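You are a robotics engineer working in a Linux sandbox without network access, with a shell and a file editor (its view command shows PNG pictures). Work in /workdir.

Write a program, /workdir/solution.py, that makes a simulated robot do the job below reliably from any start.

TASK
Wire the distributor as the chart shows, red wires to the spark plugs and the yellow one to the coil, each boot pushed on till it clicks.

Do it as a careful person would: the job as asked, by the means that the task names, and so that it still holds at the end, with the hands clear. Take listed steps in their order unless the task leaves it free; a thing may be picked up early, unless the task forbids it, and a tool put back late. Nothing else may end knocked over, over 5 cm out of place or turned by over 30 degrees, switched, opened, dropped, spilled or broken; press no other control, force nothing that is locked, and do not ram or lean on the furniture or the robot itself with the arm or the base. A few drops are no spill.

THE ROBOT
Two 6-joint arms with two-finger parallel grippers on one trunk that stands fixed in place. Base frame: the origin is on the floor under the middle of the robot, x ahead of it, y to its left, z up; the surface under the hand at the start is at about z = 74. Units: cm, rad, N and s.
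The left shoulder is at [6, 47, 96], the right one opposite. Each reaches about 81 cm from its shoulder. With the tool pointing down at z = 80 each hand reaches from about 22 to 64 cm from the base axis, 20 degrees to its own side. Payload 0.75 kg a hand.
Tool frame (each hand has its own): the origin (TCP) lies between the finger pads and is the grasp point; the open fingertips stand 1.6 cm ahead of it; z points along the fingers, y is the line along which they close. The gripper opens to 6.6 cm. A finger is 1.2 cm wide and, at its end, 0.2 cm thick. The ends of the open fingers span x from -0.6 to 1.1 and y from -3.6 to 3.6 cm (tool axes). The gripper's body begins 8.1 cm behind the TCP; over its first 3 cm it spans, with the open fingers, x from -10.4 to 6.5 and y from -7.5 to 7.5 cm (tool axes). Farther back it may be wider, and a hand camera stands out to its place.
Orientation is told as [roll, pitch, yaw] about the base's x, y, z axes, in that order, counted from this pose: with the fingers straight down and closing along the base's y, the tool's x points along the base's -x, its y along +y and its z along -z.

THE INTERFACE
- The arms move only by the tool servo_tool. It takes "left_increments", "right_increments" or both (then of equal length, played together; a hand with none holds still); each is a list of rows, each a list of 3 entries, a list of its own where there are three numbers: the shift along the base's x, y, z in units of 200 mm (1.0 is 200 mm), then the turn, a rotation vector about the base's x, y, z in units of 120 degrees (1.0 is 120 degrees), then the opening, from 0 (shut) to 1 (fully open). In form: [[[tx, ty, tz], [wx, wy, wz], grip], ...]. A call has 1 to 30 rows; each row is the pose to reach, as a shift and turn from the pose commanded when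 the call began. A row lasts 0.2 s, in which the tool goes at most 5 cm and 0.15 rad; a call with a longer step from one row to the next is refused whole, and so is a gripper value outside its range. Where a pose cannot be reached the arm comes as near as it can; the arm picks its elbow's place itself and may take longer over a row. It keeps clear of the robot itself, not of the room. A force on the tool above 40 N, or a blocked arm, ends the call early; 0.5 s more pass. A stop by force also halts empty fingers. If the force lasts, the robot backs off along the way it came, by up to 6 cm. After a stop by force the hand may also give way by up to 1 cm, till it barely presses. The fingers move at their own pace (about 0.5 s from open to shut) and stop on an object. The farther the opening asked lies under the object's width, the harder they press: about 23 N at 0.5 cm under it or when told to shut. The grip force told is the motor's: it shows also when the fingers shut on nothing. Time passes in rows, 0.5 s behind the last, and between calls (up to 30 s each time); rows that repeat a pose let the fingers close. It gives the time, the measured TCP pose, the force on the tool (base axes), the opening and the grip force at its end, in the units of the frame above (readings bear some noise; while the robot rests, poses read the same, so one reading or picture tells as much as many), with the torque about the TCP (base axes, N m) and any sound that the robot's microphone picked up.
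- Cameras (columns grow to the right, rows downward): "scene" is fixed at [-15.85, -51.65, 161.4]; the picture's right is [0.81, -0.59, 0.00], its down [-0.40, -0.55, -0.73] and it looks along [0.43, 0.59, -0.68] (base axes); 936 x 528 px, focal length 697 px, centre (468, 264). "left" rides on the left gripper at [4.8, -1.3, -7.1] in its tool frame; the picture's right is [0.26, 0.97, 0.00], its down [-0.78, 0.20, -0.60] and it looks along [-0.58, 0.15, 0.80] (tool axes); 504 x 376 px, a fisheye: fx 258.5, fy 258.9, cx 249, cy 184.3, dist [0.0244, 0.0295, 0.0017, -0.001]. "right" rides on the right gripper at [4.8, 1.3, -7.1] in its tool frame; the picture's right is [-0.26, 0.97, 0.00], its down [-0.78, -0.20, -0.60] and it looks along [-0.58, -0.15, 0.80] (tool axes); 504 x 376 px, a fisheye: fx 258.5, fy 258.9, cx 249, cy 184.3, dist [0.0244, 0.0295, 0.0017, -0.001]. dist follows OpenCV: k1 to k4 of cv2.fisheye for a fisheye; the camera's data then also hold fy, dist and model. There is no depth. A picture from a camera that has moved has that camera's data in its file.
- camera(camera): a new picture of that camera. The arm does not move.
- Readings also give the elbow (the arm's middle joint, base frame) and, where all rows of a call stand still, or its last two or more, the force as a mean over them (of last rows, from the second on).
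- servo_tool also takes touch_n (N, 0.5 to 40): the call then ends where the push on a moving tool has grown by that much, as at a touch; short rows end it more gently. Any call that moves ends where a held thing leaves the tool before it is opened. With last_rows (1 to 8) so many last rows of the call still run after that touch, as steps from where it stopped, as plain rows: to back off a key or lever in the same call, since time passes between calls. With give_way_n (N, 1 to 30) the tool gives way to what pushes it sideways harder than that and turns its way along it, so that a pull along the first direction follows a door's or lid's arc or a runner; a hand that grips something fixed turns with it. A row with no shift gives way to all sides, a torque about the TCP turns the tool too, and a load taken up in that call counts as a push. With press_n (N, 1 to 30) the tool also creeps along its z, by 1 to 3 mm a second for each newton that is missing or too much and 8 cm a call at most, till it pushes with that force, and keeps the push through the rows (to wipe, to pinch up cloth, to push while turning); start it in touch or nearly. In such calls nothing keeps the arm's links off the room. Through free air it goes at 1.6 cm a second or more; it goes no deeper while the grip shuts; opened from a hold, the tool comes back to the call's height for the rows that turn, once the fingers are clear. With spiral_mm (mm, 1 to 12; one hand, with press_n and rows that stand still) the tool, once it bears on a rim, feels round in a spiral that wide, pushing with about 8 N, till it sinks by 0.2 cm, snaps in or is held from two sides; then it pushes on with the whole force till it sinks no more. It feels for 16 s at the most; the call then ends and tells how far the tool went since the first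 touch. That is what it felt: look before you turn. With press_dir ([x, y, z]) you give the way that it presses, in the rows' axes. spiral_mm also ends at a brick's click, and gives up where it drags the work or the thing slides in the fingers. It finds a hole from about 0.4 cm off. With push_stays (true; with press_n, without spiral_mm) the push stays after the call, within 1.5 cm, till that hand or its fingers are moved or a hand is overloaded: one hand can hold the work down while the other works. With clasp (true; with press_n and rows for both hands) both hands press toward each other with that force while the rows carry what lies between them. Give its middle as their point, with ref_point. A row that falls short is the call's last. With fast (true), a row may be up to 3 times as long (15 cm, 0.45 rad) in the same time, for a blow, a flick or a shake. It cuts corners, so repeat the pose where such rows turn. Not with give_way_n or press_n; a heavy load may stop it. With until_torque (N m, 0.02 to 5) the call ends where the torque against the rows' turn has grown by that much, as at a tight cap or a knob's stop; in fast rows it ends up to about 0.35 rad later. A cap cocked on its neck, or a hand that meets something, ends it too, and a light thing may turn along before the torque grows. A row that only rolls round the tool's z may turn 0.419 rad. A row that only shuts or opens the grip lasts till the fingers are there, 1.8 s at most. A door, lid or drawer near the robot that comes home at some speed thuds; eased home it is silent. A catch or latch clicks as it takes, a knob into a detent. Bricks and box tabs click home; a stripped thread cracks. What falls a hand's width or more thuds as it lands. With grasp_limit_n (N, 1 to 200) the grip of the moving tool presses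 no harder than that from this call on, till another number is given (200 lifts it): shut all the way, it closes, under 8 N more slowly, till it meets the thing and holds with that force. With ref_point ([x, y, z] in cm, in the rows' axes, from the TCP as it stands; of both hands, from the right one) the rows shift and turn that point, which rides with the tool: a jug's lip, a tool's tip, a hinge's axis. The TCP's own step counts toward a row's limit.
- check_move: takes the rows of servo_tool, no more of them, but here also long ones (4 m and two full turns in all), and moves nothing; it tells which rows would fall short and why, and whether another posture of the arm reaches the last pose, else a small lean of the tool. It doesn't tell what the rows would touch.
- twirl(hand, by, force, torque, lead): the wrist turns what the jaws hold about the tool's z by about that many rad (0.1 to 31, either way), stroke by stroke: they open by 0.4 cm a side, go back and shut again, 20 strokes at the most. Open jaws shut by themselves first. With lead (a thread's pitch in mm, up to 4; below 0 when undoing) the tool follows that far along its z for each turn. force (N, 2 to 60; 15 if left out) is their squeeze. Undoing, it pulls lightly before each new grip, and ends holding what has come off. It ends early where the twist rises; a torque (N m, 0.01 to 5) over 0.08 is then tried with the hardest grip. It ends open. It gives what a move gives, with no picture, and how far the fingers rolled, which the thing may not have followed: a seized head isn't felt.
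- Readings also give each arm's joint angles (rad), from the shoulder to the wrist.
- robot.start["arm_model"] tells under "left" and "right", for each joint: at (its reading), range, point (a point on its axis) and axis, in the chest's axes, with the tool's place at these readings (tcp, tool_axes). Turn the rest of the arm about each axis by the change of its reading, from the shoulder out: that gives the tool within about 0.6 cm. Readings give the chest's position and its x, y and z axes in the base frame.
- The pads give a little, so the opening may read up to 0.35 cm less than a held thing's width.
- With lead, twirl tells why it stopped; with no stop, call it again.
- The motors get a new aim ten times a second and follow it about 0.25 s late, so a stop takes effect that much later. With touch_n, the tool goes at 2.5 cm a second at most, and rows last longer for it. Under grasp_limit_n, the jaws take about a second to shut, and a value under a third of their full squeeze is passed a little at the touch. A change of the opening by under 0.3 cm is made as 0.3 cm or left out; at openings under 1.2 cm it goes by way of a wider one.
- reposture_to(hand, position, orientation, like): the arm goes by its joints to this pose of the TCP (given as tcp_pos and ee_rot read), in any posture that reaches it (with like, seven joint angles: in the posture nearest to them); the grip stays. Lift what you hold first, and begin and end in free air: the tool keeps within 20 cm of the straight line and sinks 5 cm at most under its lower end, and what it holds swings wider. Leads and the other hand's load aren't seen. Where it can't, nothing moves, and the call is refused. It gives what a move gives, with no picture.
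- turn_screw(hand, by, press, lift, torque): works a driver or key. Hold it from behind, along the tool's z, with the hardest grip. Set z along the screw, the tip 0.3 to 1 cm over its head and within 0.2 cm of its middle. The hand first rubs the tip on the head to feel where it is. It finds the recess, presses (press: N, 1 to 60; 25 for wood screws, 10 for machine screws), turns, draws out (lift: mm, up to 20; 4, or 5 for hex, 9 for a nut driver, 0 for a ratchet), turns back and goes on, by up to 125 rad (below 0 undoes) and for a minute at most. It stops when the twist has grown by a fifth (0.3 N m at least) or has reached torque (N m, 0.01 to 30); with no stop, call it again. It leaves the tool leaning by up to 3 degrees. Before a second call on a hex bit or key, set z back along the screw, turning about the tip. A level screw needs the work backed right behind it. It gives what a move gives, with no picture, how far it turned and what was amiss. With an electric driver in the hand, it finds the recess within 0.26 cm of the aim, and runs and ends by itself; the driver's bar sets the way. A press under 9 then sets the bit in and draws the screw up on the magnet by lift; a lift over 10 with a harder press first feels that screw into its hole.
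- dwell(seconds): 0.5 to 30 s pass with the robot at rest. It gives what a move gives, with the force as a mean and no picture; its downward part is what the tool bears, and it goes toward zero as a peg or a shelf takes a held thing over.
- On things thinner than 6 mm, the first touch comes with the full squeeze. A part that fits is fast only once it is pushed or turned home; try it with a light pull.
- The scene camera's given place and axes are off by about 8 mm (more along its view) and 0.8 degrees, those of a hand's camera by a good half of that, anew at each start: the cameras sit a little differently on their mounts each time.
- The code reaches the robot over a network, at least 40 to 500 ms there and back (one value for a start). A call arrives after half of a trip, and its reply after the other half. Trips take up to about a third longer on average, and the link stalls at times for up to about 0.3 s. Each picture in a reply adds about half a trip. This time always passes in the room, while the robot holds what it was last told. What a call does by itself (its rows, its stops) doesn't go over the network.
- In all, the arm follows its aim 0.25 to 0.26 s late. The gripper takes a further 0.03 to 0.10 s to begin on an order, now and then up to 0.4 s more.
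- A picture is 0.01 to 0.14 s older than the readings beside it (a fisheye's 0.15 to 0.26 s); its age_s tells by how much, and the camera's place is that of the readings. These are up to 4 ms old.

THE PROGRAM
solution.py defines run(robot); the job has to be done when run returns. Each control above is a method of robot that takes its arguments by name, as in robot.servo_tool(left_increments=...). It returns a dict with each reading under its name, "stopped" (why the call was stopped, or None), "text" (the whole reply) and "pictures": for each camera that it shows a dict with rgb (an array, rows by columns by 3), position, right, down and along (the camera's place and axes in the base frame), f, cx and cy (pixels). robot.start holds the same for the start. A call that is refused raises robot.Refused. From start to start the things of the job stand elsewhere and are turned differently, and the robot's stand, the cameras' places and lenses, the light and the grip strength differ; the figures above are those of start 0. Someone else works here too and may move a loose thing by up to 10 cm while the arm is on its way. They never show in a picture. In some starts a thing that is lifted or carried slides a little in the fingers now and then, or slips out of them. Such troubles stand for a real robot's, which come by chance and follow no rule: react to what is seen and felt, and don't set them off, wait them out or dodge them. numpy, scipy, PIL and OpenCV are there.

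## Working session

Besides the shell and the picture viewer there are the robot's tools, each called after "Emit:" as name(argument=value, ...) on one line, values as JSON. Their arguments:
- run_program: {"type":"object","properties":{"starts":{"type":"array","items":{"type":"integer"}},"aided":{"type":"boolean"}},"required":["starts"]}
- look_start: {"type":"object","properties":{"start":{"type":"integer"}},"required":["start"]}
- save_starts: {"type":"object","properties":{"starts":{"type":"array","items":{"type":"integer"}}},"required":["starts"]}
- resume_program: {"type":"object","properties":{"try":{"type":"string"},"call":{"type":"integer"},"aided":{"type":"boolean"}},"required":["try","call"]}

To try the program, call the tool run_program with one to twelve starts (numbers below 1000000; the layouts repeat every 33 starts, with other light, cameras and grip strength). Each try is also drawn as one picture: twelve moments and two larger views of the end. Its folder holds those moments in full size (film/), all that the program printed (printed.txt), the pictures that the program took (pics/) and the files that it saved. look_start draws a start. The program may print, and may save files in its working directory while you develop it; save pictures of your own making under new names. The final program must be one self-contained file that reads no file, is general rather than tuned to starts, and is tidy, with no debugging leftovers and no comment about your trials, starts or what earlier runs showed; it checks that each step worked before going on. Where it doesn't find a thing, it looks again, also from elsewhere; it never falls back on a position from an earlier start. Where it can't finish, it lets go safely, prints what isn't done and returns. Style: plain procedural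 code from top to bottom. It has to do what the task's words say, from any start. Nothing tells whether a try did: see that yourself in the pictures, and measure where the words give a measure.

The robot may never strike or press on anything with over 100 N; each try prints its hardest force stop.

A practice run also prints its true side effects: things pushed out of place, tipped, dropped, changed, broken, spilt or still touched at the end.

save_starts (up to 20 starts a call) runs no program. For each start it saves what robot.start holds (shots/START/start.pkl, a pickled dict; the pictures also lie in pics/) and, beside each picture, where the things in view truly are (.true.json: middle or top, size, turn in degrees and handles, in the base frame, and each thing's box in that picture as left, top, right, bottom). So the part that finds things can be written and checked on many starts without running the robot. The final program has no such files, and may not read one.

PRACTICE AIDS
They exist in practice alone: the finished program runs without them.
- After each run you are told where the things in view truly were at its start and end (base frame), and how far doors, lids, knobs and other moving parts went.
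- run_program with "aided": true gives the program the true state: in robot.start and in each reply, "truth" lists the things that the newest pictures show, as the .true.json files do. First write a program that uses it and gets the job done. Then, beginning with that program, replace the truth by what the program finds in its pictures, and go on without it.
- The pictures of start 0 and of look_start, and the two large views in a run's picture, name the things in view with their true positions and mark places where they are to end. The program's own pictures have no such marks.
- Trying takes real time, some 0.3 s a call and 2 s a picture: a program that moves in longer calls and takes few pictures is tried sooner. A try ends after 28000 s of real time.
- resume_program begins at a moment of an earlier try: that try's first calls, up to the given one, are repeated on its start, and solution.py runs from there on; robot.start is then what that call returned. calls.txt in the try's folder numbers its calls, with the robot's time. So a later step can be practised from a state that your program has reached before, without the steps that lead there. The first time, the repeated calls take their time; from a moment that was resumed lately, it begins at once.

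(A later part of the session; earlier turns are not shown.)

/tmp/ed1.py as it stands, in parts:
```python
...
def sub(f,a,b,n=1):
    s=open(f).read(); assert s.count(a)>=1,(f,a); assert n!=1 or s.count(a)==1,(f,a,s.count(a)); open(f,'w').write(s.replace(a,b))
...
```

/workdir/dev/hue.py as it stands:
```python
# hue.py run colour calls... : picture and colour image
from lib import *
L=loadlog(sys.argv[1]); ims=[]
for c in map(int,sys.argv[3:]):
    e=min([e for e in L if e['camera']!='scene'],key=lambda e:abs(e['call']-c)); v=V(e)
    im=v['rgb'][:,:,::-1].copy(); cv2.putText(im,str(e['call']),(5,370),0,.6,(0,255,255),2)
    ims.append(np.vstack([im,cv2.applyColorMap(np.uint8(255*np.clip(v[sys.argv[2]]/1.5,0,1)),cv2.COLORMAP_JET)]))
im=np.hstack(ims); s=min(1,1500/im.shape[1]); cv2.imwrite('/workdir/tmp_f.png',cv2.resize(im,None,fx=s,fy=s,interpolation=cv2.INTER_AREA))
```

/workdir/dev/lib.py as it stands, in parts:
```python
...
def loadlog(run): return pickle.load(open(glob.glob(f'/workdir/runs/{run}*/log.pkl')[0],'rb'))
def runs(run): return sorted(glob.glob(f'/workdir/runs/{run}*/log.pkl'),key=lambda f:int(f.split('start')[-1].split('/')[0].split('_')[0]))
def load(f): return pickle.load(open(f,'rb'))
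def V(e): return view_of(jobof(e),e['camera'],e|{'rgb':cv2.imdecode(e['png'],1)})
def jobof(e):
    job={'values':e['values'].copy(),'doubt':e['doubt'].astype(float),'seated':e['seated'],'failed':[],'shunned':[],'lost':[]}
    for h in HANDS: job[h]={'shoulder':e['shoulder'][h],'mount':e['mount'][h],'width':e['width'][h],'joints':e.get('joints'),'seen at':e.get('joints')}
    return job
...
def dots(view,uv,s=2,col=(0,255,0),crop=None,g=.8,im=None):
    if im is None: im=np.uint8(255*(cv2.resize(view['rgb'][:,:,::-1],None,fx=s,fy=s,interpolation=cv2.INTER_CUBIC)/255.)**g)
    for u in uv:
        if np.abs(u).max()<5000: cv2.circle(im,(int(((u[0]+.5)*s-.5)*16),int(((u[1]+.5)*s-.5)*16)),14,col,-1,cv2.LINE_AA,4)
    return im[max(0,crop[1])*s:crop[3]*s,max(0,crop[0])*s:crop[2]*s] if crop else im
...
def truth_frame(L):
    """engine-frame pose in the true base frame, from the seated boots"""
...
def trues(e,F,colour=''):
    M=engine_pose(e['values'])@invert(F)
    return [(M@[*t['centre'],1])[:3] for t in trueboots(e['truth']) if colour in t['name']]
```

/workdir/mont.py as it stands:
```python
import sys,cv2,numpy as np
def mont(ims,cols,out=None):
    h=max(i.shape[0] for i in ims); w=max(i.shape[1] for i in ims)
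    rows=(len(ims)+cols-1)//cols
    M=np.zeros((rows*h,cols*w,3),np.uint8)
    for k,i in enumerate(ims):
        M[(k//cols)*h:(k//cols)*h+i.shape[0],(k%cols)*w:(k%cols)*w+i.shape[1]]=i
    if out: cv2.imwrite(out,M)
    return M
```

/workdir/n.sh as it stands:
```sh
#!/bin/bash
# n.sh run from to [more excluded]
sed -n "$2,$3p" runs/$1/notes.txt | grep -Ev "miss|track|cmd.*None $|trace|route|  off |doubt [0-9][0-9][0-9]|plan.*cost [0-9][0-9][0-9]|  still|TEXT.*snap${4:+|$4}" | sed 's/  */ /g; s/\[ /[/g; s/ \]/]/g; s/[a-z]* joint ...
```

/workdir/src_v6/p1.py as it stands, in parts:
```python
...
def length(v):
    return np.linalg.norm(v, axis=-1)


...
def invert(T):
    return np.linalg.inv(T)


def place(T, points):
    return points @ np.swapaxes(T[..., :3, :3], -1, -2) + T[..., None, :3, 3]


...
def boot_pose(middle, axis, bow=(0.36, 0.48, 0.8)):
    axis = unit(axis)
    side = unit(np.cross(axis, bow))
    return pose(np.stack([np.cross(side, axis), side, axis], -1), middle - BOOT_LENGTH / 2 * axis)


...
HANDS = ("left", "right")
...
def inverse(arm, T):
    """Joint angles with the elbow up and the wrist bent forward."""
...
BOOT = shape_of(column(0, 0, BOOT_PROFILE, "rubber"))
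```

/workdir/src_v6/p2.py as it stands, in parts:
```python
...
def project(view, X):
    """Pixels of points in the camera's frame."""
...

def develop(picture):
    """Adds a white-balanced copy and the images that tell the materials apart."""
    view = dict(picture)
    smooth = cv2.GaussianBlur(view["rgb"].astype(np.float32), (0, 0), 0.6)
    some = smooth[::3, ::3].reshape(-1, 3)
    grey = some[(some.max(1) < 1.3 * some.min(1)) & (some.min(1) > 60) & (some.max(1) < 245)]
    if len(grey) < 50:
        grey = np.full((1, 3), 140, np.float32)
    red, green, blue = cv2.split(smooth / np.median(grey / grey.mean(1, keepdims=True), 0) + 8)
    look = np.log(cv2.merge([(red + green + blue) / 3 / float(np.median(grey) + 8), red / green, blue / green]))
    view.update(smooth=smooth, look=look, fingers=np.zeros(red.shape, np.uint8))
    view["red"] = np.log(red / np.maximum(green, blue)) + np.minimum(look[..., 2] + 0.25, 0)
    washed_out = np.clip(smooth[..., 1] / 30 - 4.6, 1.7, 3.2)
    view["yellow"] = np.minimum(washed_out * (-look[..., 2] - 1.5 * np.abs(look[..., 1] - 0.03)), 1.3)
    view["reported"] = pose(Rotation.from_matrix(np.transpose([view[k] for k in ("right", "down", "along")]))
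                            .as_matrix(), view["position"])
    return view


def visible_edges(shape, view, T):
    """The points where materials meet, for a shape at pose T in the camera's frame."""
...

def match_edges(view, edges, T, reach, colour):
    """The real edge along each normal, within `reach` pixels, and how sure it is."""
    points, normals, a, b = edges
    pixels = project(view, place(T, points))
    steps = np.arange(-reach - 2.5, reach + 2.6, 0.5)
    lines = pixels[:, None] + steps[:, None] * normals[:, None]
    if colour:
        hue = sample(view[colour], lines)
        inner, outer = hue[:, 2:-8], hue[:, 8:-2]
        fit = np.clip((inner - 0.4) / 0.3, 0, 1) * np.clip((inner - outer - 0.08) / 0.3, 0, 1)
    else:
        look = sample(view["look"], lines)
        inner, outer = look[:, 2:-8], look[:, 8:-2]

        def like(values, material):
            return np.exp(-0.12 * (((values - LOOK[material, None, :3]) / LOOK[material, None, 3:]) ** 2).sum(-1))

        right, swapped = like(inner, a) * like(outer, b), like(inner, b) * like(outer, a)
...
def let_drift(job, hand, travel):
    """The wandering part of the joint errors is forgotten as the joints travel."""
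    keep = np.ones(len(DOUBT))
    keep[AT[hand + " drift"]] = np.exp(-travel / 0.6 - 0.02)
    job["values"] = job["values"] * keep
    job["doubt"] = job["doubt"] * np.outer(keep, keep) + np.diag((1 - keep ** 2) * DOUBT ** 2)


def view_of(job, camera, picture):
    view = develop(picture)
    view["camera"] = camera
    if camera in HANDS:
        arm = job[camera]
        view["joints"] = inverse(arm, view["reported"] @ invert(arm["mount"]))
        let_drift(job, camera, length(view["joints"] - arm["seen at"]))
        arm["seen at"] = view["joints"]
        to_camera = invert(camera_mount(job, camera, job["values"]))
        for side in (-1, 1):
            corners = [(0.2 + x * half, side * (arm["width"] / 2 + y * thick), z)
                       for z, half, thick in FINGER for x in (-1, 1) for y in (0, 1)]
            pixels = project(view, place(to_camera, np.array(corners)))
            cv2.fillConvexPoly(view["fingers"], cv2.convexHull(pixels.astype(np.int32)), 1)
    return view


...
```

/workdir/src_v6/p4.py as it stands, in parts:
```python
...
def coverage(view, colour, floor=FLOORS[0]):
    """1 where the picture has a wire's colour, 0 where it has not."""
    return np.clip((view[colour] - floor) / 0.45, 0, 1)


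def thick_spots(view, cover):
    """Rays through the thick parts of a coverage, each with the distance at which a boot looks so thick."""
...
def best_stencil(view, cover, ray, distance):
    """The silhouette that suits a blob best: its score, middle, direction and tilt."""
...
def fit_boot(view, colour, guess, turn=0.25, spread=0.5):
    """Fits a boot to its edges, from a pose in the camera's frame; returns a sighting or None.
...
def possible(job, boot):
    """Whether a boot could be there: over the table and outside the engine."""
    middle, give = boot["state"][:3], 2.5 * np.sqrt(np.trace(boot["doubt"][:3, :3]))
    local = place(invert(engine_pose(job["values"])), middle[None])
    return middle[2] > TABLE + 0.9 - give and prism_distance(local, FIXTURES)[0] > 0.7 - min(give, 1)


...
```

View /workdir/tmp_f.png

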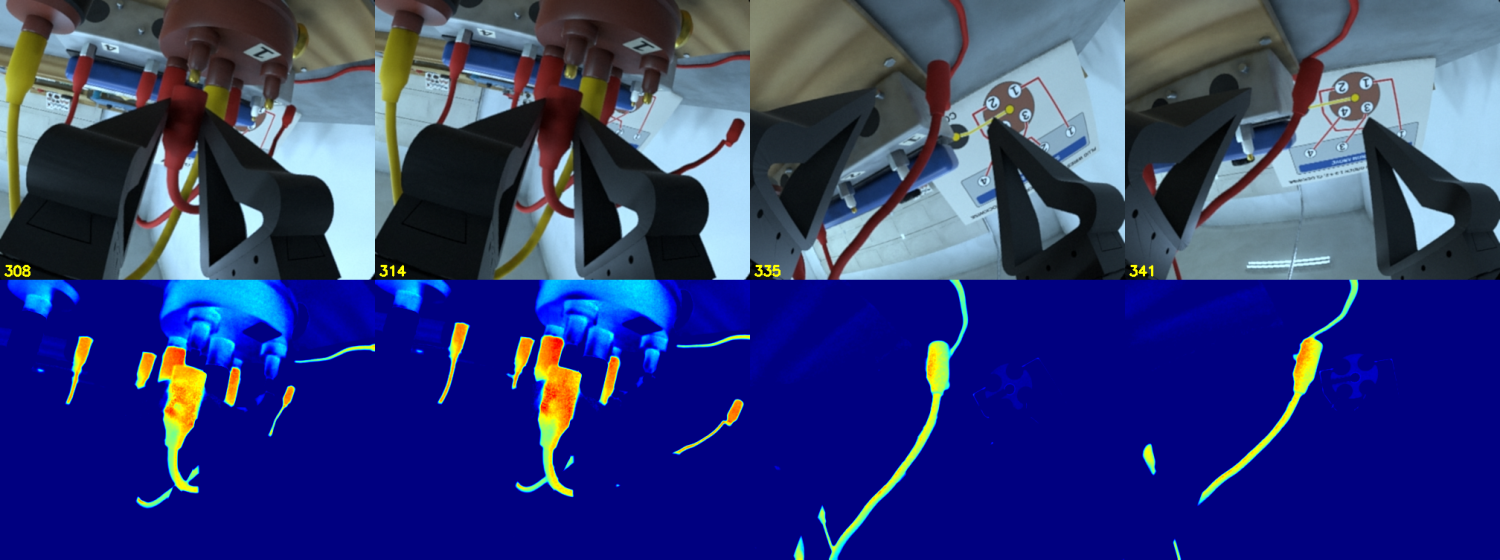

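```bash
cd /workdir/dev; cat > t44.py <<'E'
from lib import *
L=loadlog('026_start100'); ims=[]
for c in (335,341):
    e=[e for e in L if e['call']==c and e['camera']!='scene'][0]; v=V(e); v['pose']=e['pose']; job=jobof(e)
    cover=coverage(v,'red')
    for ray,d in thick_spots(v,cover):
        sc,m,al,t=best_stencil(v,cover,ray,d)
        print(c,project(v,ray),'%.1f'%d,'%.2f'%sc,t)
        if sc>.6:
            for ax in [np.cos(x)*al+np.sin(x)*ray for x in (t+.1,-t-.1)]:
                s=fit_boot(v,'red',boot_pose(m,ax)); print('   ',s and (s['state'],round(s['fit'],2),possible(job,s)))
                T=boot_pose(m,ax); pts=visible_edges(BOOT,v,T)[0]; u=project(v,m).astype(int)
                ims.append(dots(v,project(v,place(T,pts)),4,crop=(u[0]-45,u[1]-55,u[0]+45,u[1]+55)))
cv2.imwrite('/workdir/tmp_f.png',np.hstack(ims))
E
python t44.py
```

```text
335 [251. 119.] 15.9 0.91 0.0
    (array([39.23, 19.41, 79.92,  0.29, -0.57,  0.77]), np.float64(0.44), np.True_)
    (array([39.34, 19.38, 79.89,  0.04, -0.52,  0.85]), np.float64(0.47), np.True_)
335 [252.  90.] 29.6 0.64 0.9773843811168246
    None
    None
335 [252. 148.] 41.7 0.53 0.0
335 [233. 210.] 43.2 0.78 0.6981317007977318
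    None
    None
335 [238. 200.] 44.8 0.74 0.0
    None
    None
335 [250. 159.] 46.6 0.71 0.6981317007977318
    (array([63.12, 13.41, 75.42,  0.74, -0.59,  0.33]), np.float64(0.69), np.False_)
    (array([62.68, 13.55, 75.56, -0.57, -0.37,  0.74]), np.float64(0.69), np.False_)
335 [243. 190.] 46.6 0.75 0.0
    None
    None
335 [248. 171.] 46.6 0.75 0.6981317007977318
    (array([63.17, 12.75, 76.36,  0.69, -0.59,  0.42]), np.float64(0.53), np.False_)
    (array([62.98, 12.81, 76.38, -0.55, -0.35,  0.75]), np.float64(0.43), np.False_)
335 [228. 220.] 46.8 0.74 0.6981317007977318
    None
    None
335 [222. 230.] 46.9 0.74 0.6981317007977318
    None
    None
335 [214. 241.] 47.0 0.74 0.6981317007977318
    None
    None
335 [205. 253.] 47.3 0.75 0.6981317007977318
    None
    None
335 [199. 261.] 47.4 0.76 0.6981317007977318
    None
    None
335 [183. 280.] 48.0 0.73 0.6981317007977318
    None
    None
335 [158. 306.] 56.0 0.68 0.6981317007977318
    None
    None
335 [193. 269.] 56.7 0.66 0.9773843811168246
    None
    None
335 [176. 286.] 57.4 0.69 0.6981317007977318
    None
    None
335 [170. 292.] 57.7 0.68 0.6981317007977318
    None
    None
335 [164. 298.] 58.1 0.68 0.0
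    None
    None
335 [246. 180.] 55.5 0.67 0.0
    None
    None
335 [153. 313.] 59.0 0.66 0.0
    None
    None
335 [276.   0.] 63.5 0.46 0.0
335 [ 65. 375.] 71.1 0.08 0.9773843811168246
341 [245. 106.] 16.4 0.97 0.6981317007977318
    (array([38.13, 19.5 , 80.45,  0.55, -0.48,  0.68]), np.float64(0.48), np.True_)
    (array([38.58, 19.51, 80.25, -0.27, -0.42,  0.86]), np.float64(0.53), np.True_)
341 [238. 134.] 21.7 0.74 0.9773843811168246
    None
    None
341 [225. 167.] 53.1 0.79 0.6981317007977318
    None
    None
341 [221. 175.] 53.1 0.79 0.6981317007977318
    None
    None
341 [217. 182.] 53.1 0.77 0.6981317007977318
    None
    None
341 [212. 190.] 55.6 0.73 0.0
    None
    None
341 [206. 197.] 55.7 0.76 0.0
    None
    None
341 [198. 207.] 55.8 0.76 0.6981317007977318
    None
    None
341 [187. 218.] 56.0 0.76 0.6981317007977318
    None
    None
341 [181. 224.] 56.2 0.76 0.6981317007977318
    None
    None
341 [175. 230.] 56.3 0.77 0.6981317007977318
    None
    None
341 [168. 236.] 56.5 0.77 0.6981317007977318
    None
    None
341 [162. 242.] 56.8 0.76 0.6981317007977318
    None
    None
341 [156. 248.] 57.0 0.74 0.6981317007977318
    None
    None
341 [148. 254.] 57.3 0.76 0.6981317007977318
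    None
    None
341 [141. 259.] 57.6 0.75 0.6981317007977318
    None
    None
341 [307.   0.] 61.0 0.46 0.0
341 [231. 155.] 55.6 0.64 0.0
    None
    None
341 [132. 265.] 58.1 0.65 0.0
    None
    None
341 [308.   8.] 63.5 0.59 0.9773843811168246
```

View /workdir/tmp_f.png

```text
read_image /workdir/tmp_f.png failed: ret.returncode=1, ret.stderr=b'convert: the picture is 27360x440 pixels; each side may be at most 4096\n'
```

```bash
cd /workdir/dev; cat > t44.py <<'E'
from lib import *
L=loadlog('026_start100'); ims=[]
for c in (335,341):
    e=[e for e in L if e['call']==c and e['camera']!='scene'][0]; v=V(e); v['pose']=e['pose']; job=jobof(e)
    cover=coverage(v,'red')
    ray,d=thick_spots(v,cover)[0]
    sc,m,al,t=best_stencil(v,cover,ray,d)
    s=fit_boot(v,'red',boot_pose(m,np.cos(-t-.1)*al+np.sin(-t-.1)*ray))
    T=invert(v['pose'])@boot_pose(s['state'][:3],s['state'][3:]); E=visible_edges(BOOT,v,T); u=project(v,m).astype(int)
    g,sure=match_edges(v,E,T,3,'red'); print(sure.round(2))
    im=dots(v,project(v,place(T,E[0])),7,g=.5)
    ims.append(dots(v,g[sure>0],7,col=(255,255,0),im=im,crop=(u[0]-45,u[1]-55,u[0]+45,u[1]+55)))
cv2.imwrite('/workdir/tmp_f.png',np.hstack(ims))
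E
python t44.py
```

```text
[0.   0.22 0.34 0.27 0.31 0.28 0.19 0.12 0.   0.38 0.29 0.65 0.   0.33 0.38 0.12 0.   0.17 0.   0.   0.19 0.   0.21 0.4  0.4  0.32 0.   0.   0.   0.   0.   0.   0.   0.23 0.28 0.31 0.
 0.   0.   0.   0.39 0.71 0.75 0.65 0.36 0.   0.   0.   0.   0.26 0.   0.   0.   0.24 0.15 0.17 0.   0.   0.   0.   0.15 0.33 0.   0.15 0.23 0.36 0.37 0.38 0.33 0.   0.   0.31 0.62 0.69
 0.14 0.22 0.81 0.42 0.54 0.95 1.   1.   1.   1.   1.   1.   1.   1.   1.   1.   1.   0.99 1.   1.   0.   0.41 0.72 0.69 0.64 0.63 0.   0.   0.   0.   0.   0.   0.   0.23 0.28 0.31 0.
 0.   0.   0.   0.52 0.54 0.55 0.62 0.46 0.25 0.22 0.   0.49 0.   0.94 0.2  0.14 0.   0.   0.   0.22 0.71 0.66 0.57 0.43 0.92 0.17 0.62 0.54 0.62 0.52 0.54 0.55 0.62 0.46 0.25 0.22 0.
 0.33 0.72 0.42 0.17 0.   0.   0.39 0.   0.56 1.   1.   0.45 0.14 0.   0.   0.   0.   0.   0.   0.   0.38 0.   0.   0.   0.   0.   0.   0.   1.   0.47 0.   0.  ]
[0.32 0.   0.54 0.44 0.55 0.5  0.6  0.65 0.   0.   0.   0.87 0.   0.58 0.33 0.   0.34 0.41 0.   0.51 0.56 0.65 0.   0.87 0.64 0.36 0.24 0.64 0.46 1.   1.   0.   0.   0.16 0.   0.   0.
 0.25 0.14 0.22 0.28 0.   0.   0.   0.   0.   0.12 0.   0.   0.   0.   0.27 0.   0.   0.   0.   0.   0.   0.   0.   0.   0.   0.55 0.   0.   0.   0.   0.   0.16 0.26 0.73 1.   0.   0.
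 0.   0.   1.   1.   1.   1.   1.   1.   1.   1.   1.   1.   0.96 1.   0.96 1.   1.   1.   0.75 1.   0.53 1.   0.81 0.81 1.   0.87 1.   0.73 0.64 0.36 0.24 0.64 0.46 1.   1.   0.   0.
 0.16 0.   0.   0.   0.25 0.82 0.75 0.82 0.   0.   0.15 0.17 0.   0.   0.25 0.46 0.   0.   0.35 0.44 0.84 0.48 0.   0.31 1.   0.51 0.28 0.89 1.   0.96 1.   0.82 0.75 0.82 0.   0.   0.15
 0.17 0.   1.   0.91 0.57 1.   0.52 1.   0.   0.   0.   0.   0.   0.   0.   1.   0.78 0.61 0.61 1.   0.4  0.25 0.51 0.   1.   0.57 1.   0.   0.   0.   0.   0.34 0.73 0.   0.   0.   0.
 0.   0.   0.   0.   1.   0.   0.   0.   0.   0.  ]
```

View /workdir/tmp_f.png

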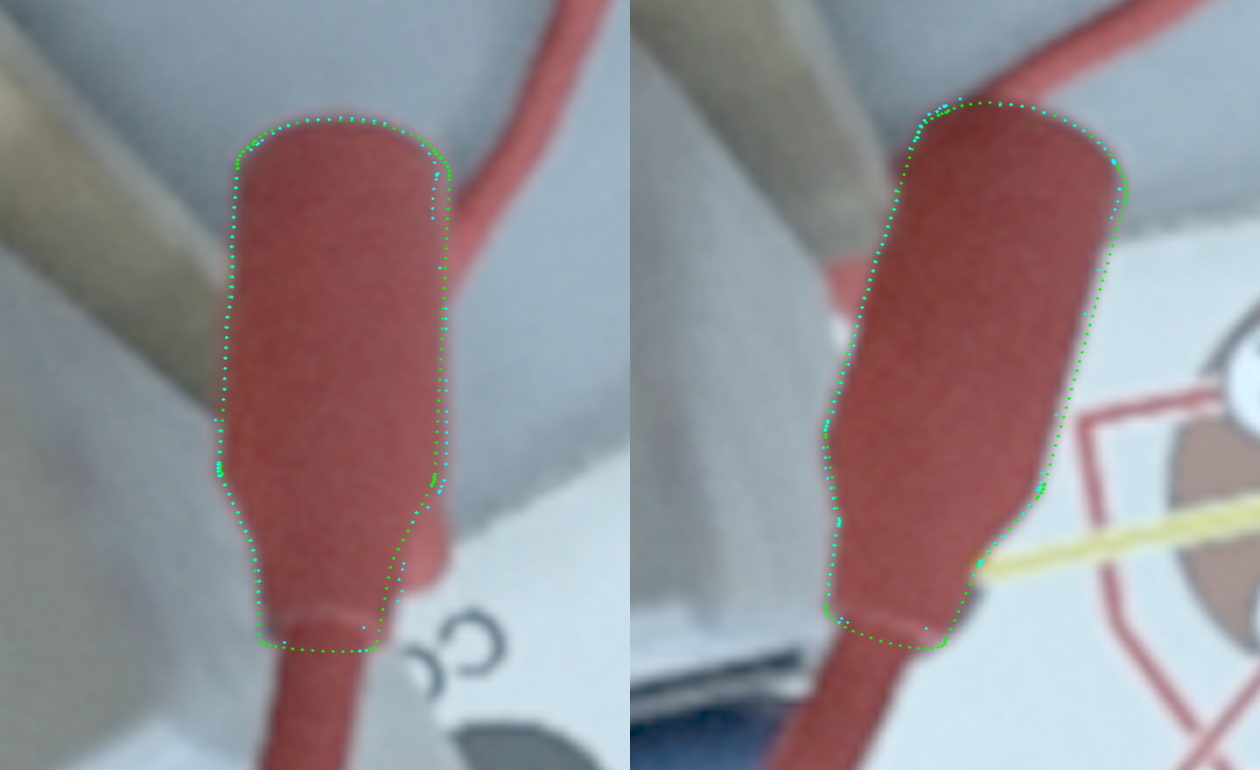

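```bash
cd /workdir/dev; cat t37.py; cat /tmp/ed1.py
```

```text
from lib import *
import multiprocessing as mp
QUIET[0]=True
def one(f):
    out=[]
    L=load(f); F=truth_frame(L)
    for e in L:
        if e['camera']=='scene' or e['width'][e['camera']]<3 or not e['truth']: continue
        job=jobof(e); v=None
        TB=trueboots(e['truth'])
        posts=np.array([middle_of(post_pose(job,p)) for p in POSTS])
        for colour in ('red','yellow'):
            T=trues(e,F,colour)
            free=[c for c in T if length(posts-c).min()>1]
            if not free: continue
            v=v or V(e); eye=v['pose'][:3,3]
            B=free_boots(job,v,colour)
            def hit(s,c):
                d=s['state'][:3]-eye; return length(np.cross(unit(d),c-eye))<1.1 and abs(np.log(length(d)/length(c-eye)))<.2
            for c in free:
                X=place(invert(v['pose']),c+np.vstack([np.eye(3),-np.eye(3)])*1.8)
                if X[:,2].min()<3 or length(c-eye)>42 or not inside(v,project(v,X),3).all(): continue
                le=place(invert(engine_pose(job['values'])),np.array([eye,c]))
                if cast(ENGINE,le[0],unit(le[1:]-le[0]))[0][0]<length(c-eye)-2.5: continue
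                fit=max([b[0]['fit'] for b in B if hit(b[0],c)],default=0)
                out.append(('T',colour,c[2]>77,fit,f.split('/')[-2],e['call'],length(c-eye)))
            for b in B:
                if not any(hit(s,c) for s in b for c in T): out.append(('F',colour,b[0]['state'][2]>77,b[0]['fit'],f.split('/')[-2],e['call'],length(b[0]['state'][:3]-eye)))
    return out
if __name__=='__main__':
    t=time.time()
    R=sum(mp.Pool(int(os.environ.get('NP',4))).map(one,[f for r in sys.argv[2:] for f in runs(r)],1),[])
    pickle.dump(R,open(sys.argv[1],'wb'))
    for kind in 'TF':
        for colour in ('red','yellow'):
            for air in (0,1):
                f=np.array([r[3] for r in R if r[:3]==(kind,colour,air)])
                print(kind,colour,'air' if air else 'table',len(f),np.histogram(f,[-1,.1,.7,.75,.8,.85,.9,1.1])[0])
    print(time.time()-t)
import re
def sub(f,a,b,n=1):
    s=open(f).read(); assert s.count(a)>=1,(f,a); assert n!=1 or s.count(a)==1,(f,a,s.count(a)); open(f,'w').write(s.replace(a,b))
def between(f,a,b,new):
    s=open(f).read(); i=s.index(a); j=s.index(b,i) if b else len(s); open(f,'w').write(s[:i]+new+s[j:])
```

```bash
cd /workdir/dev; NP=2 python t37.py /tmp/b_old.pkl 026; cd ..; python - <<'E'
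exec(open('/tmp/ed1.py').read())
sub('src/p2.py' if 'def match_edges' in open('src/p2.py').read() else 'src/p1.py','''        inner, outer = hue[:, 2:-8], hue[:, 8:-2]
''','''        inner, outer = np.maximum(hue[:, :-10], hue[:, 2:-8]), hue[:, 8:-2]
''')
sub('src/p2.py','''        view["joints"] = inverse(arm, view["reported"] @ invert(arm["mount"]))
        let_drift(job, camera, length(view["joints"] - arm["seen at"]))
        arm["seen at"] = view["joints"]
''','''        let_drift(job, camera, length(arm["joints"] - arm["seen at"]))
        view["joints"] = arm["seen at"] = arm["joints"]
''')
E
cd dev; NP=2 python t37.py /tmp/b_new.pkl 026
```

```text
T red table 440 [ 36   3   1   4   5  10 381]
T red air 189 [ 17   1   1   6   4  13 147]
T yellow table 151 [  3   0   0   0   3   8 137]
T yellow air 75 [28  2  2  1  4  4 34]
F red table 18 [0 6 0 1 2 1 8]
F red air 246 [  0 172  46  18   6   1   3]
F yellow table 6 [0 2 1 0 2 1 0]
F yellow air 78 [ 0 56 13  3  5  1  0]
187.8845489025116
T red table 440 [ 36   2   1   3   3   5 390]
T red air 189 [ 12   0   2   1   4  11 159]
T yellow table 151 [  3   0   0   1   1   8 138]
T yellow air 75 [28  3  0  6  1  3 34]
F red table 21 [0 7 3 0 1 1 9]
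F red air 281 [  0 194  53  26   3   3   2]
F yellow table 7 [0 1 1 1 2 2 0]
F yellow air 93 [ 0 60 17 13  1  2  0]
199.15191864967346
```

```bash
cd /workdir/dev; cat > t45.py <<'E'
from lib import *
import collections
R=pickle.load(open('/tmp/b_new.pkl','rb'))
M=[r for r in R if r[0]=='T' and r[3]==0]
print(collections.Counter((r[1],bool(r[2]),r[4]) for r in M))
ims=[];logs={};seen=collections.Counter()
for r in M:
    k=(r[1],bool(r[2]),r[4]); seen[k]+=1
    if seen[k]>2: continue
    if r[4] not in logs: logs={r[4]:loadlog(r[4])}
    L=logs[r[4]]; F=truth_frame(L); e=[e for e in L if e['call']==r[5] and e['camera']!='scene'][0]; v=V(e)
    c=min(trues(e,F,r[1]),key=lambda c:abs(length(c-e['pose'][:3,3])-r[6])); u=project(v,place(invert(e['pose']),c[None]))[0].astype(int)
    im=cv2.copyMakeBorder(v['rgb'][:,:,::-1],40,40,40,40,0)[u[1]:u[1]+80,u[0]:u[0]+80]; im=cv2.resize(im,(180,180),interpolation=cv2.INTER_CUBIC)
    cv2.putText(im,'%s %s %d'%(r[1][0],r[4][9:],r[5]),(2,175),0,.5,(0,255,0),1); ims.append(im)
while len(ims)%8: ims.append(0*ims[0])
cv2.imwrite('/workdir/tmp_f.png',np.vstack([np.hstack(ims[k:k+8]) for k in range(0,len(ims),8)]))
E
python t45.py
```

```text
Counter({('yellow', True, '026_start27'): 28, ('red', False, '026_start100'): 21, ('red', True, '026_start104'): 8, ('red', False, '026_start101'): 3, ('red', False, '026_start116'): 3, ('red', False, '026_start122'): 3, ('red', True, '026_start100'): 2, ('yellow', False, '026_start116'): 2, ('red', False, '026_start130'): 2, ('red', False, '026_start99'): 1, ('yellow', False, '026_start100'): 1, ('red', True, '026_start101'): 1, ('red', True, '026_start108'): 1, ('red', False, '026_start108'): 1, ('red', False, '026_start114'): 1, ('red', False, '026_start131'): 1})
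```

View /workdir/tmp_f.png

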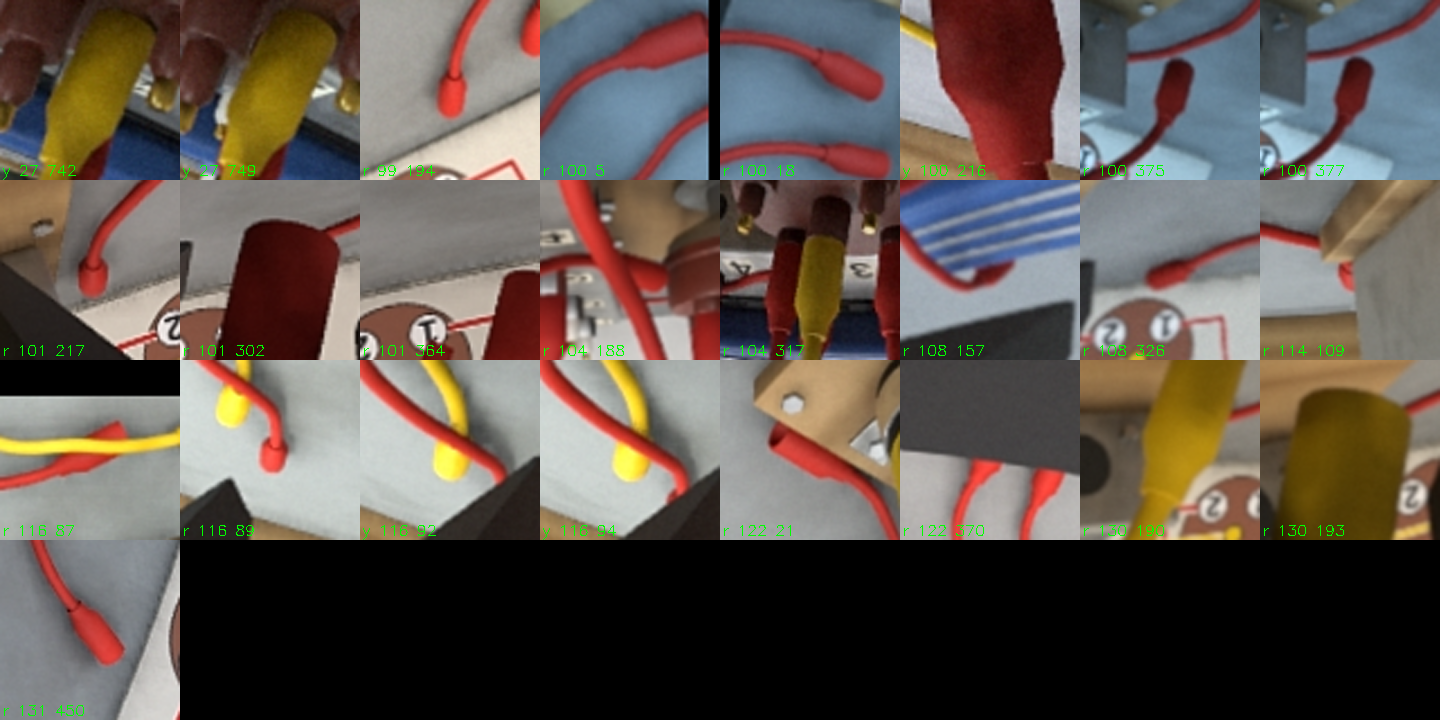

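```bash
cd /workdir/dev; python hue.py 026_start100 red 5 18 375; python - <<'E'
from lib import *
def wb(rgb):
    smooth = cv2.GaussianBlur(rgb.astype(np.float32), (0, 0), 0.6)
    some = smooth[::3, ::3].reshape(-1, 3)
    grey = some[(some.max(1) < 1.3 * some.min(1)) & (some.min(1) > 60) & (some.max(1) < 245)]
    return len(grey)/len(some),np.median(grey / grey.mean(1, keepdims=True), 0)
for f in runs('026'):
    L=load(f); o=[]
    for h in HANDS:
        W=[wb(cv2.imdecode(e['png'],1)) for e in L if e['camera']==h][::3]
        w=np.array([x[1] for x in W]); o+=['%.2f'%np.median([x[0] for x in W]),np.median(w,0),w.std(0)]
    print(f.split('/')[-2],*o)
E
```

```text
026_start27 0.44 [0.97 1.01 1.01] [0.01 0.   0.01] 0.23 [1.04 1.   0.96] [0.01 0.   0.01]
026_start99 0.37 [1.02 1.01 0.97] [0.01 0.   0.01] 0.44 [0.99 1.02 0.99] [0.01 0.   0.01]
026_start100 0.12 [1.01 1.04 0.99] [0.03 0.02 0.04] 0.40 [0.98 1.   1.03] [0.01 0.   0.01]
026_start101 0.42 [1.03 1.   0.97] [0.01 0.   0.01] 0.44 [1.02 1.   0.97] [0.01 0.   0.01]
026_start104 0.42 [1.   1.   1.01] [0.01 0.   0.01] 0.44 [1.01 1.01 0.99] [0.01 0.   0.01]
026_start108 0.48 [0.95 1.01 1.04] [0.01 0.   0.01] 0.39 [1. 1. 1.] [0.01 0.   0.01]
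026_start114 0.43 [0.99 1.   1.  ] [0.01 0.   0.01] 0.51 [0.97 1.01 1.02] [0.01 0.   0.01]
026_start116 0.38 [1.   1.02 0.98] [0.01 0.   0.01] 0.45 [0.99 1.02 1.  ] [0.   0.   0.01]
026_start122 0.45 [1.02 1.   0.98] [0.01 0.   0.01] 0.46 [0.99 1.01 1.  ] [0. 0. 0.]
026_start128 0.39 [1.04 1.   0.96] [0.01 0.   0.01] 0.46 [1.01 1.01 0.98] [0. 0. 0.]
026_start130 0.32 [1.05 1.01 0.94] [0.01 0.   0.01] 0.44 [1.01 1.01 0.98] [0. 0. 0.]
026_start131 0.45 [0.97 1.   1.03] [0.01 0.   0.01] 0.40 [0.96 1.   1.03] [0.01 0.   0.01]
```

View /workdir/tmp_f.png

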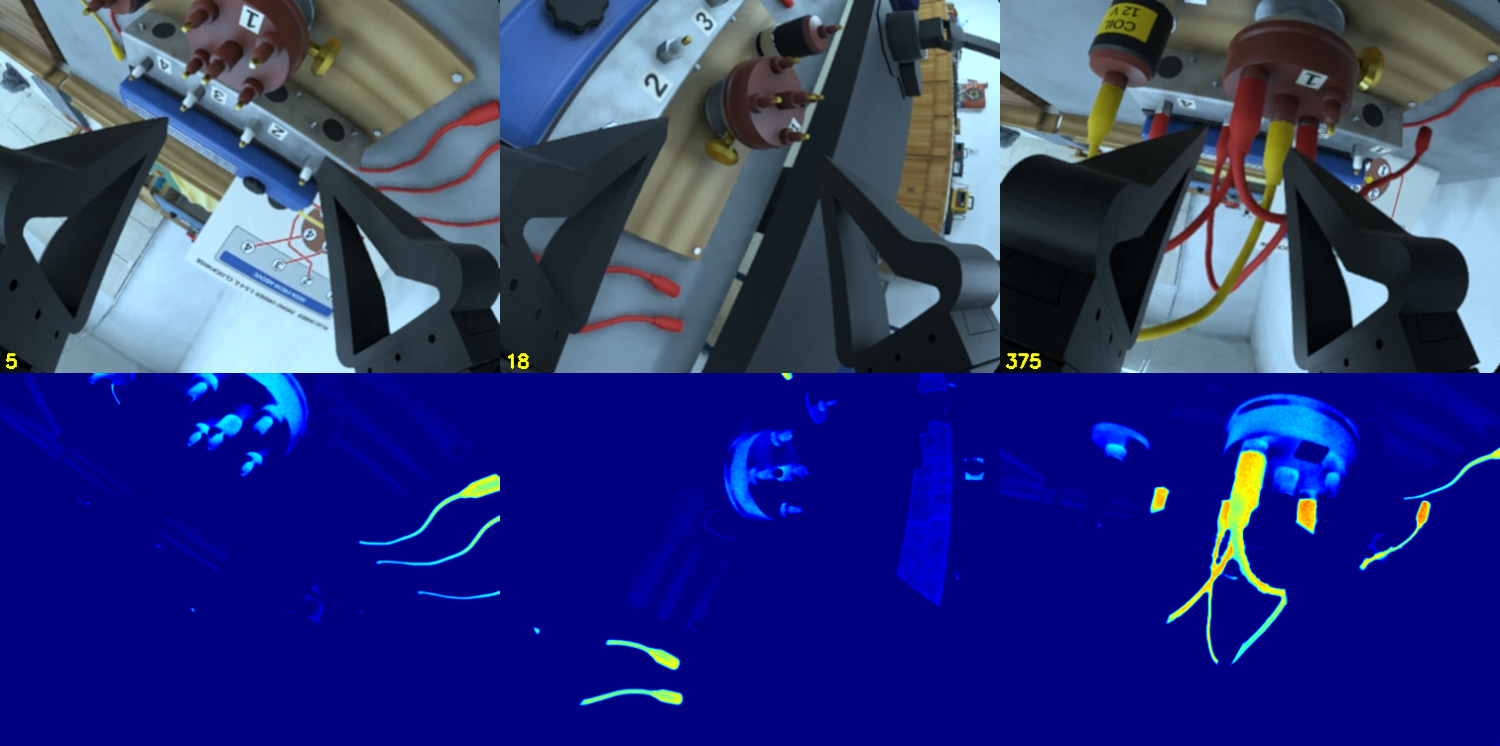

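```bash
cd /workdir; python - <<'E'
exec(open('/tmp/ed1.py').read())
f='src/p2.py' if 'def develop' in open('src/p2.py').read() else 'src/p1.py'
sub(f,'''def develop(picture):
''','''def greys(smooth):
    """Pixels of the commonest pale colour, which is that of the table, the metal and the room."""
    some = smooth[::3, ::3].reshape(-1, 3)
    pale = np.r_[some[(some.max(1) < 1.9 * some.min(1)) & (some.min(1) > 60) & (some.max(1) < 245)], [[140] * 3]]
    tint, near = np.log(pale / pale.mean(1, keepdims=True)), slice(None)
    for reach in (0.25, 0.15, 0.15):
        apart = length(tint - np.median(tint[near], 0))
        near = apart <= max(reach, apart.min())
    return pale[near].astype(np.float32)


def develop(picture):
''')
sub(f,'''    some = smooth[::3, ::3].reshape(-1, 3)
    grey = some[(some.max(1) < 1.3 * some.min(1)) & (some.min(1) > 60) & (some.max(1) < 245)]
    if len(grey) < 50:
        grey = np.full((1, 3), 140, np.float32)
''','''    grey = greys(smooth)
''')
E
cd dev; python - <<'E'
from lib import *
def wb(rgb):
    smooth = cv2.GaussianBlur(rgb.astype(np.float32), (0, 0), 0.6)
    some = smooth[::3, ::3].reshape(-1, 3)
    g0 = some[(some.max(1) < 1.3 * some.min(1)) & (some.min(1) > 60) & (some.max(1) < 245)]
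    grey=greys(smooth)
    return np.median(grey / grey.mean(1, keepdims=True), 0),np.median(g0 / g0.mean(1, keepdims=True), 0)
for f in runs('026')+runs('025'):
    L=load(f); o=[]
    for h in HANDS+('scene',):
        W=np.array([wb(cv2.imdecode(e['png'],1)) for e in [e for e in L if e['camera']==h][::2]])
        w=W[:,0]; o+=[np.median(w,0),'%.2f %.2f'%(np.abs(w-np.median(w,0)).max(),np.abs(W[:,0]-W[:,1]).max())]
    print(f.split('/')[-2],*o)
E
```

```text
026_start27 [0.97 1.01 1.02] 0.02 0.01 [1.04 1.   0.96] 0.02 0.01 [1.01 1.01 0.99] 0.00 0.00
026_start99 [1.02 1.01 0.97] 0.03 0.00 [0.99 1.02 0.99] 0.02 0.00 [1.   1.01 0.99] 0.00 0.00
026_start100 [0.8  1.02 1.18] 0.04 0.28 [0.98 0.99 1.03] 0.03 0.01 [1.02 0.99 1.  ] 0.00 0.00
026_start101 [1.03 1.   0.97] 0.02 0.00 [1.02 1.   0.97] 0.01 0.00 [1.08 1.   0.93] 0.00 0.00
026_start104 [1.   1.   1.01] 0.02 0.00 [1.01 1.   0.99] 0.04 0.00 [0.94 1.01 1.05] 0.00 0.00
026_start108 [0.95 1.01 1.04] 0.03 0.01 [1. 1. 1.] 0.03 0.00 [1. 1. 1.] 0.00 0.00
026_start114 [0.99 1.   1.01] 0.03 0.00 [0.97 1.01 1.02] 0.03 0.00 [1.01 1.   0.99] 0.00 0.00
026_start116 [1.   1.03 0.98] 0.03 0.01 [0.99 1.02 1.  ] 0.01 0.00 [1.02 1.01 0.97] 0.01 0.00
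026_start122 [1.03 1.   0.98] 0.02 0.00 [0.99 1.01 1.  ] 0.01 0.00 [1.03 1.   0.97] 0.00 0.00
026_start128 [1.04 1.   0.96] 0.03 0.01 [1.01 1.01 0.98] 0.02 0.00 [1.04 1.   0.96] 0.00 0.00
026_start130 [1.05 1.01 0.94] 0.03 0.01 [1.01 1.01 0.98] 0.01 0.00 [1.   1.01 0.99] 0.00 0.00
026_start131 [0.98 1.   1.03] 0.03 0.00 [0.96 1.   1.03] 0.02 0.01 [0.97 1.01 1.02] 0.00 0.00
025_start19 [0.99 1.   1.02] 0.03 0.00 [0.98 1.   1.02] 0.01 0.00 [0.94 1.   1.06] 0.00 0.00
025_start20 [0.99 1.01 1.01] 0.03 0.00 [1. 1. 1.] 0.01 0.00 [0.98 1.   1.03] 0.00 0.00
025_start21 [0.94 0.99 1.07] 0.03 0.01 [0.97 0.99 1.04] 0.01 0.00 [1.01 0.97 1.02] 0.00 0.00
025_start22 [1.02 0.99 0.99] 0.02 0.00 [0.98 1.   1.03] 0.03 0.01 [0.96 1.01 1.04] 0.00 0.00
025_start24 [1.01 1.   0.99] 0.03 0.00 [0.99 1.   1.01] 0.02 0.00 [0.96 1.01 1.02] 0.00 0.00
025_start25 [1.01 1.02 0.98] 0.03 0.00 [0.98 1.02 1.01] 0.02 0.00 [1.01 1.01 0.98] 0.00 0.00
025_start26 [1.04 0.99 0.97] 0.04 0.00 [1.02 1.   0.98] 0.04 0.00 [0.99 1.   1.01] 0.00 0.00
025_start27 [0.97 1.01 1.02] 0.03 0.01 [1.03 1.   0.97] 0.02 0.00 [1.01 1.01 0.99] 0.00 0.00
025_start28 [1.06 1.02 0.92] 0.02 0.01 [1.05 1.01 0.93] 0.02 0.01 [1.06 1.01 0.93] 0.00 0.00
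025_start37 [1.   1.   0.99] 0.02 0.00 [0.99 1.   1.01] 0.01 0.01 [0.94 1.01 1.05] 0.00 0.00
025_start43 [0.98 1.   1.03] 0.03 0.01 [0.99 1.   1.02] 0.01 0.00 [0.99 0.99 1.02] 0.00 0.00
025_start51 [1.04 1.01 0.95] 0.02 0.00 [1.06 1.01 0.93] 0.02 0.01 [1.05 1.01 0.95] 0.00 0.00
```

```bash
cd /workdir; W=135 ./n.sh 026_start114 225 360 "push |plan.*cost [4-9][0-9]\." | head -30; echo; W=135 ./n.sh 026_start122 165 380 "push |plan.*cost [4-9][0-9]\.|over " | head -32
```

```text
=== step ['tower 4', 'plug 4'] call 100
 option [70.87 -13.82 73.47 -0.95 -0.31 -0.05] doubt 1.4 fit 0.99  TRUE [70.1, -14.3, 74.9] y-71 t90
 option [41.71 -23.83 74.44 0.92 0.28 0.27] doubt 2.4 fit 0.98  TRUE [41.9, -23.9, 74.9] y-71 t90
 plan right [41.71 -23.83 74.44 0.92 0.28 0.27] cost 31.1 slant 55 depth 1.0 skew -27 roll 280 gap 0.18
 plan right [41.71 -23.83 74.44 0.92 0.28 0.27] cost 26.3 slant 100 depth 1.0 roll 290 gap 0.53
 option [41.78 -23.61 74.28 0.84 0.45 -0.29] doubt 2.4 fit 0.99  TRUE [41.9, -23.9, 74.9] y-71 t90
 plan right [41.78 -23.61 74.28 0.84 0.45 -0.29] cost 29.0 slant 55 depth 1.0 skew -27 roll 280 gap 0.21
 plan right [41.78 -23.61 74.28 0.84 0.45 -0.29] cost 26.5 slant 100 depth 1.0 roll 290 gap 0.55
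 plan right [41.71 -23.83 74.44 0.92 0.28 0.27] cost 26.3 slant 100 depth 1.0 roll 290 gap 0.53
 again [41.79 -23.89 74.73 0.91 0.31 0.1] surprise 0.9 fit 0.97 lying 1.3 TRUE [41.9, -23.9, 74.9] y-71 t90
 plan right [41.79 -23.89 74.73 0.91 0.31 0.1] cost 26.1 slant 100 depth 1.0 roll 290 gap 0.52
 again [41.79 -23.9 74.79 0.92 0.32 0.07] surprise 0.3 fit 0.95 lying 1.0 TRUE [41.9, -23.9, 74.9] y-71 t90
 held mouth [1.75 0.1 0.96] axis [-0.99 -0. 0.14] fit 0.93 w 1.68 world [41.86 -23.85 74.92 0.95 0.32 0.05] TRUE [42.0, -23.8, 75.0] y-
=== result aside True
=== step ['tower 4', 'plug 4'] call 117
 option [41.57 -28.09 73.58 0.91 0.42 -0.04] doubt 2.8 fit 1.00  TRUE [41.9, -28.0, 74.9] y-66 t90
 plan right [41.57 -28.09 73.58 0.91 0.42 -0.04] cost 18.0 slant 55 depth 1.0 roll 290 gap 0.37
 plan right [41.57 -28.09 73.58 0.91 0.42 -0.04] cost 29.8 slant 47 depth 1.0 skew -27 roll 290 gap 0.36
 option [68.5 -15.12 74.68 -0.9 -0.43 0.01] doubt 1.5 fit 0.99  TRUE [68.7, -15.1, 74.9] y-65 t90
 option [41.73 18.41 90.77 0.48 0.71 -0.52] doubt 42.8 fit 0.80  TRUE [44.2, 2.7, 87.0] y27 t5
 option [41.84 -28.44 75.73 0.83 0.14 0.54] doubt 2.8 fit 0.97  TRUE [41.9, -28.0, 74.9] y-66 t90
 plan right [41.84 -28.44 75.73 0.83 0.14 0.54] cost 20.4 slant 55 depth 1.0 roll 290 gap 0.44
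 plan right [41.84 -28.44 75.73 0.83 0.14 0.54] cost 28.9 slant 47 depth 1.0 skew -14 roll 290 gap 0.40
 plan right [41.57 -28.09 73.58 0.91 0.42 -0.04] cost 18.1 slant 55 depth 1.0 roll 290 gap 0.37
 again [41.69 -28.12 74.74 0.91 0.42 0.] surprise 0.6 fit 0.97 lying 0.2 TRUE [41.9, -28.0, 74.9] y-66 t90
 plan right [41.69 -28.12 74.74 0.91 0.42 0.] cost 20.7 slant 55 depth 1.0 roll 290 gap 0.37
 again [41.68 -28.11 74.74 0.91 0.42 0.01] surprise 0.0 fit 0.95 lying 0.2 TRUE [41.9, -28.0, 74.9] y-66 t90
=== step ['tower 4', 'plug 4'] call 128
 option [41.68 -28.05 74.29 0.91 0.41 0.04] doubt 2.8 fit 0.97  TRUE [41.9, -28.0, 74.9] y-66 t90
 plan right [41.68 -28.05 74.29 0.91 0.41 0.04] cost 22.5 slant 55 depth 1.0 skew -27 roll 290 gap 0.39

 again [40.91 -15.68 79.83 -0.14 0.45 0.88] surprise 0.4 fit 0.96 lying 247.5 TRUE [40.9, -15.5, 79.9] y-86 t28
 plan right [40.91 -15.68 79.83 -0.14 0.45 0.88] cost 2.1 slant 47 depth 0.3 roll 20 gap 2.78
 again [40.88 -15.76 79.89 -0.15 0.43 0.89] surprise 0.1 fit 0.93 lying 421.9 TRUE [40.9, -15.5, 79.9] y-86 t28
 held mouth [0.96 -0.19 1.2] axis [-0.73 0.02 -0.69] fit 0.99 w 1.67 world [41.01 -15.68 79.9 -0.16 0.44 0.88] TRUE [41.0, -15.5, 80.0]
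 seat plug 3 spin 100 cost 1.7 [0.76 0.59 1.49 1. 0.58 -1.33] cable 1.4
 held mouth [0.96 -0.18 1.19] axis [-0.72 0.01 -0.69] fit 0.99 w 1.65 world [42.73 0.48 89.63 0.01 -0.01 1.] TRUE [42.7, 0.7, 89.7] y-9
 held mouth [0.96 -0.18 1.19] axis [-0.72 0.01 -0.69] fit 1.00 w 1.65 world [42.75 0.62 87.96 0. -0.01 1.] TRUE [42.7, 0.8, 88.0] y-90 
 held mouth [0.97 -0.18 1.18] axis [-0.72 0.01 -0.69] fit 0.97 w 1.65 world [42.68 0.62 86.65 -0. -0.01 1.] TRUE [42.7, 0.9, 86.6] y-90
 held mouth [0.74 -0.23 0.99] axis [-0.7 -0.02 -0.71] fit 0.96 w 1.61 world [42.75 0.5 85.86 0.03 -0.04 1.] TRUE [42.7, 0.7, 85.9] y-78
 stuck [0.13 0. 0.49] bias [0.09 0. 0.]
 seat plug 3 spin 100 cost 1.4 [0.76 0.59 1.49 0.97 0.57 -1.32] cable 1.4
 held mouth [0.72 -0.19 0.99] axis [-0.7 -0.03 -0.72] fit 0.93 w 1.58 world [42.69 0.5 89.76 0.03 -0.03 1.] TRUE [42.6, 0.7, 89.8] y-77
 held mouth [0.72 -0.21 1.] axis [-0.7 -0.02 -0.72] fit 1.00 w 1.58 world [42.65 0.66 87.76 -0.01 0. 1.] TRUE [42.6, 0.8, 87.8] y-76 t9
 held mouth [0.72 -0.21 1.] axis [-0.7 -0.02 -0.72] fit 0.98 w 1.58 world [42.61 0.58 86.6 -0. 0. 1.] TRUE [42.5, 0.7, 86.6] y-77 t9
 held mouth [0.72 -0.23 1.] axis [-0.7 -0.02 -0.72] fit 0.96 w 1.60 world [42.72 0.56 85.9 0.02 -0.01 1.] TRUE [42.6, 0.7, 85.9] y-78 t
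 stuck [0.05 0.02 0.53] bias [0.13 0.01 0.]
 seat plug 3 spin 100 cost 1.4 [0.78 0.59 1.48 0.88 0.55 -1.25] cable 1.4
 held mouth [0.72 -0.21 1.] axis [-0.7 -0.02 -0.72] fit 0.95 w 1.58 world [42.63 0.65 89.37 0. 0. 1.] TRUE [42.5, 0.8, 89.4] y-77 t9
 held mouth [0.72 -0.22 0.99] axis [-0.7 -0.02 -0.72] fit 1.00 w 1.58 world [42.64 0.66 87.79 0. 0. 1.] TRUE [42.5, 0.8, 87.8] y-77 t9
 held mouth [0.73 -0.22 0.99] axis [-0.7 -0.02 -0.72] fit 1.00 w 1.58 world [42.7 0.58 86.7 -0. -0. 1.] TRUE [42.6, 0.7, 86.7] y-77 t9
 held mouth [0.72 -0.23 1.] axis [-0.7 -0.02 -0.72] fit 0.96 w 1.60 world [42.73 0.57 85.91 0.01 -0.01 1.] TRUE [42.6, 0.7, 85.9] y-78 
 stuck [0. -0. 0.53] bias [0.13 0.01 0.]
=== result plug 3 False 
=== step ['plug 3'] call 142
 option [35.99 -11.49 77.76 -0.1 0.12 0.99] doubt 4.7 fit 0.98  TRUE [36.5, -11.7, 78.3] y-116 t4
 plan right [35.99 -11.49 77.76 -0.1 0.12 0.99] cost 14.9 slant 55 depth 1.0 roll 20 gap 0.30
 again [36.57 -11.94 78.31 -0.05 0.08 0.99] surprise 1.0 fit 0.96 lying 357.8 TRUE [36.5, -11.7, 78.3] y-116 t4
 plan right [36.57 -11.94 78.31 -0.05 0.08 0.99] cost 3.9 slant 47 depth 1.0 roll 40 gap 0.84
 again [36.57 -11.95 78.33 -0.04 0.07 0.99] surprise 0.0 fit 0.96 lying 394.2 TRUE [36.5, -11.7, 78.3] y-116 t4
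 again [36.53 -12.01 78.34 -0.04 0.05 0.99] surprise 0.2 fit 0.97 lying 490.3 TRUE [36.5, -11.7, 78.3] y-116 t4
 held mouth [0.9 -0.19 2.21] axis [-0.71 -0. -0.7] fit 0.98 w 1.60 world [36.6 -11.91 78.25 -0.05 0.05 1.] TRUE [36.6, -11.7, 78.3] y-1
=== step ['plug 3'] call 157
```

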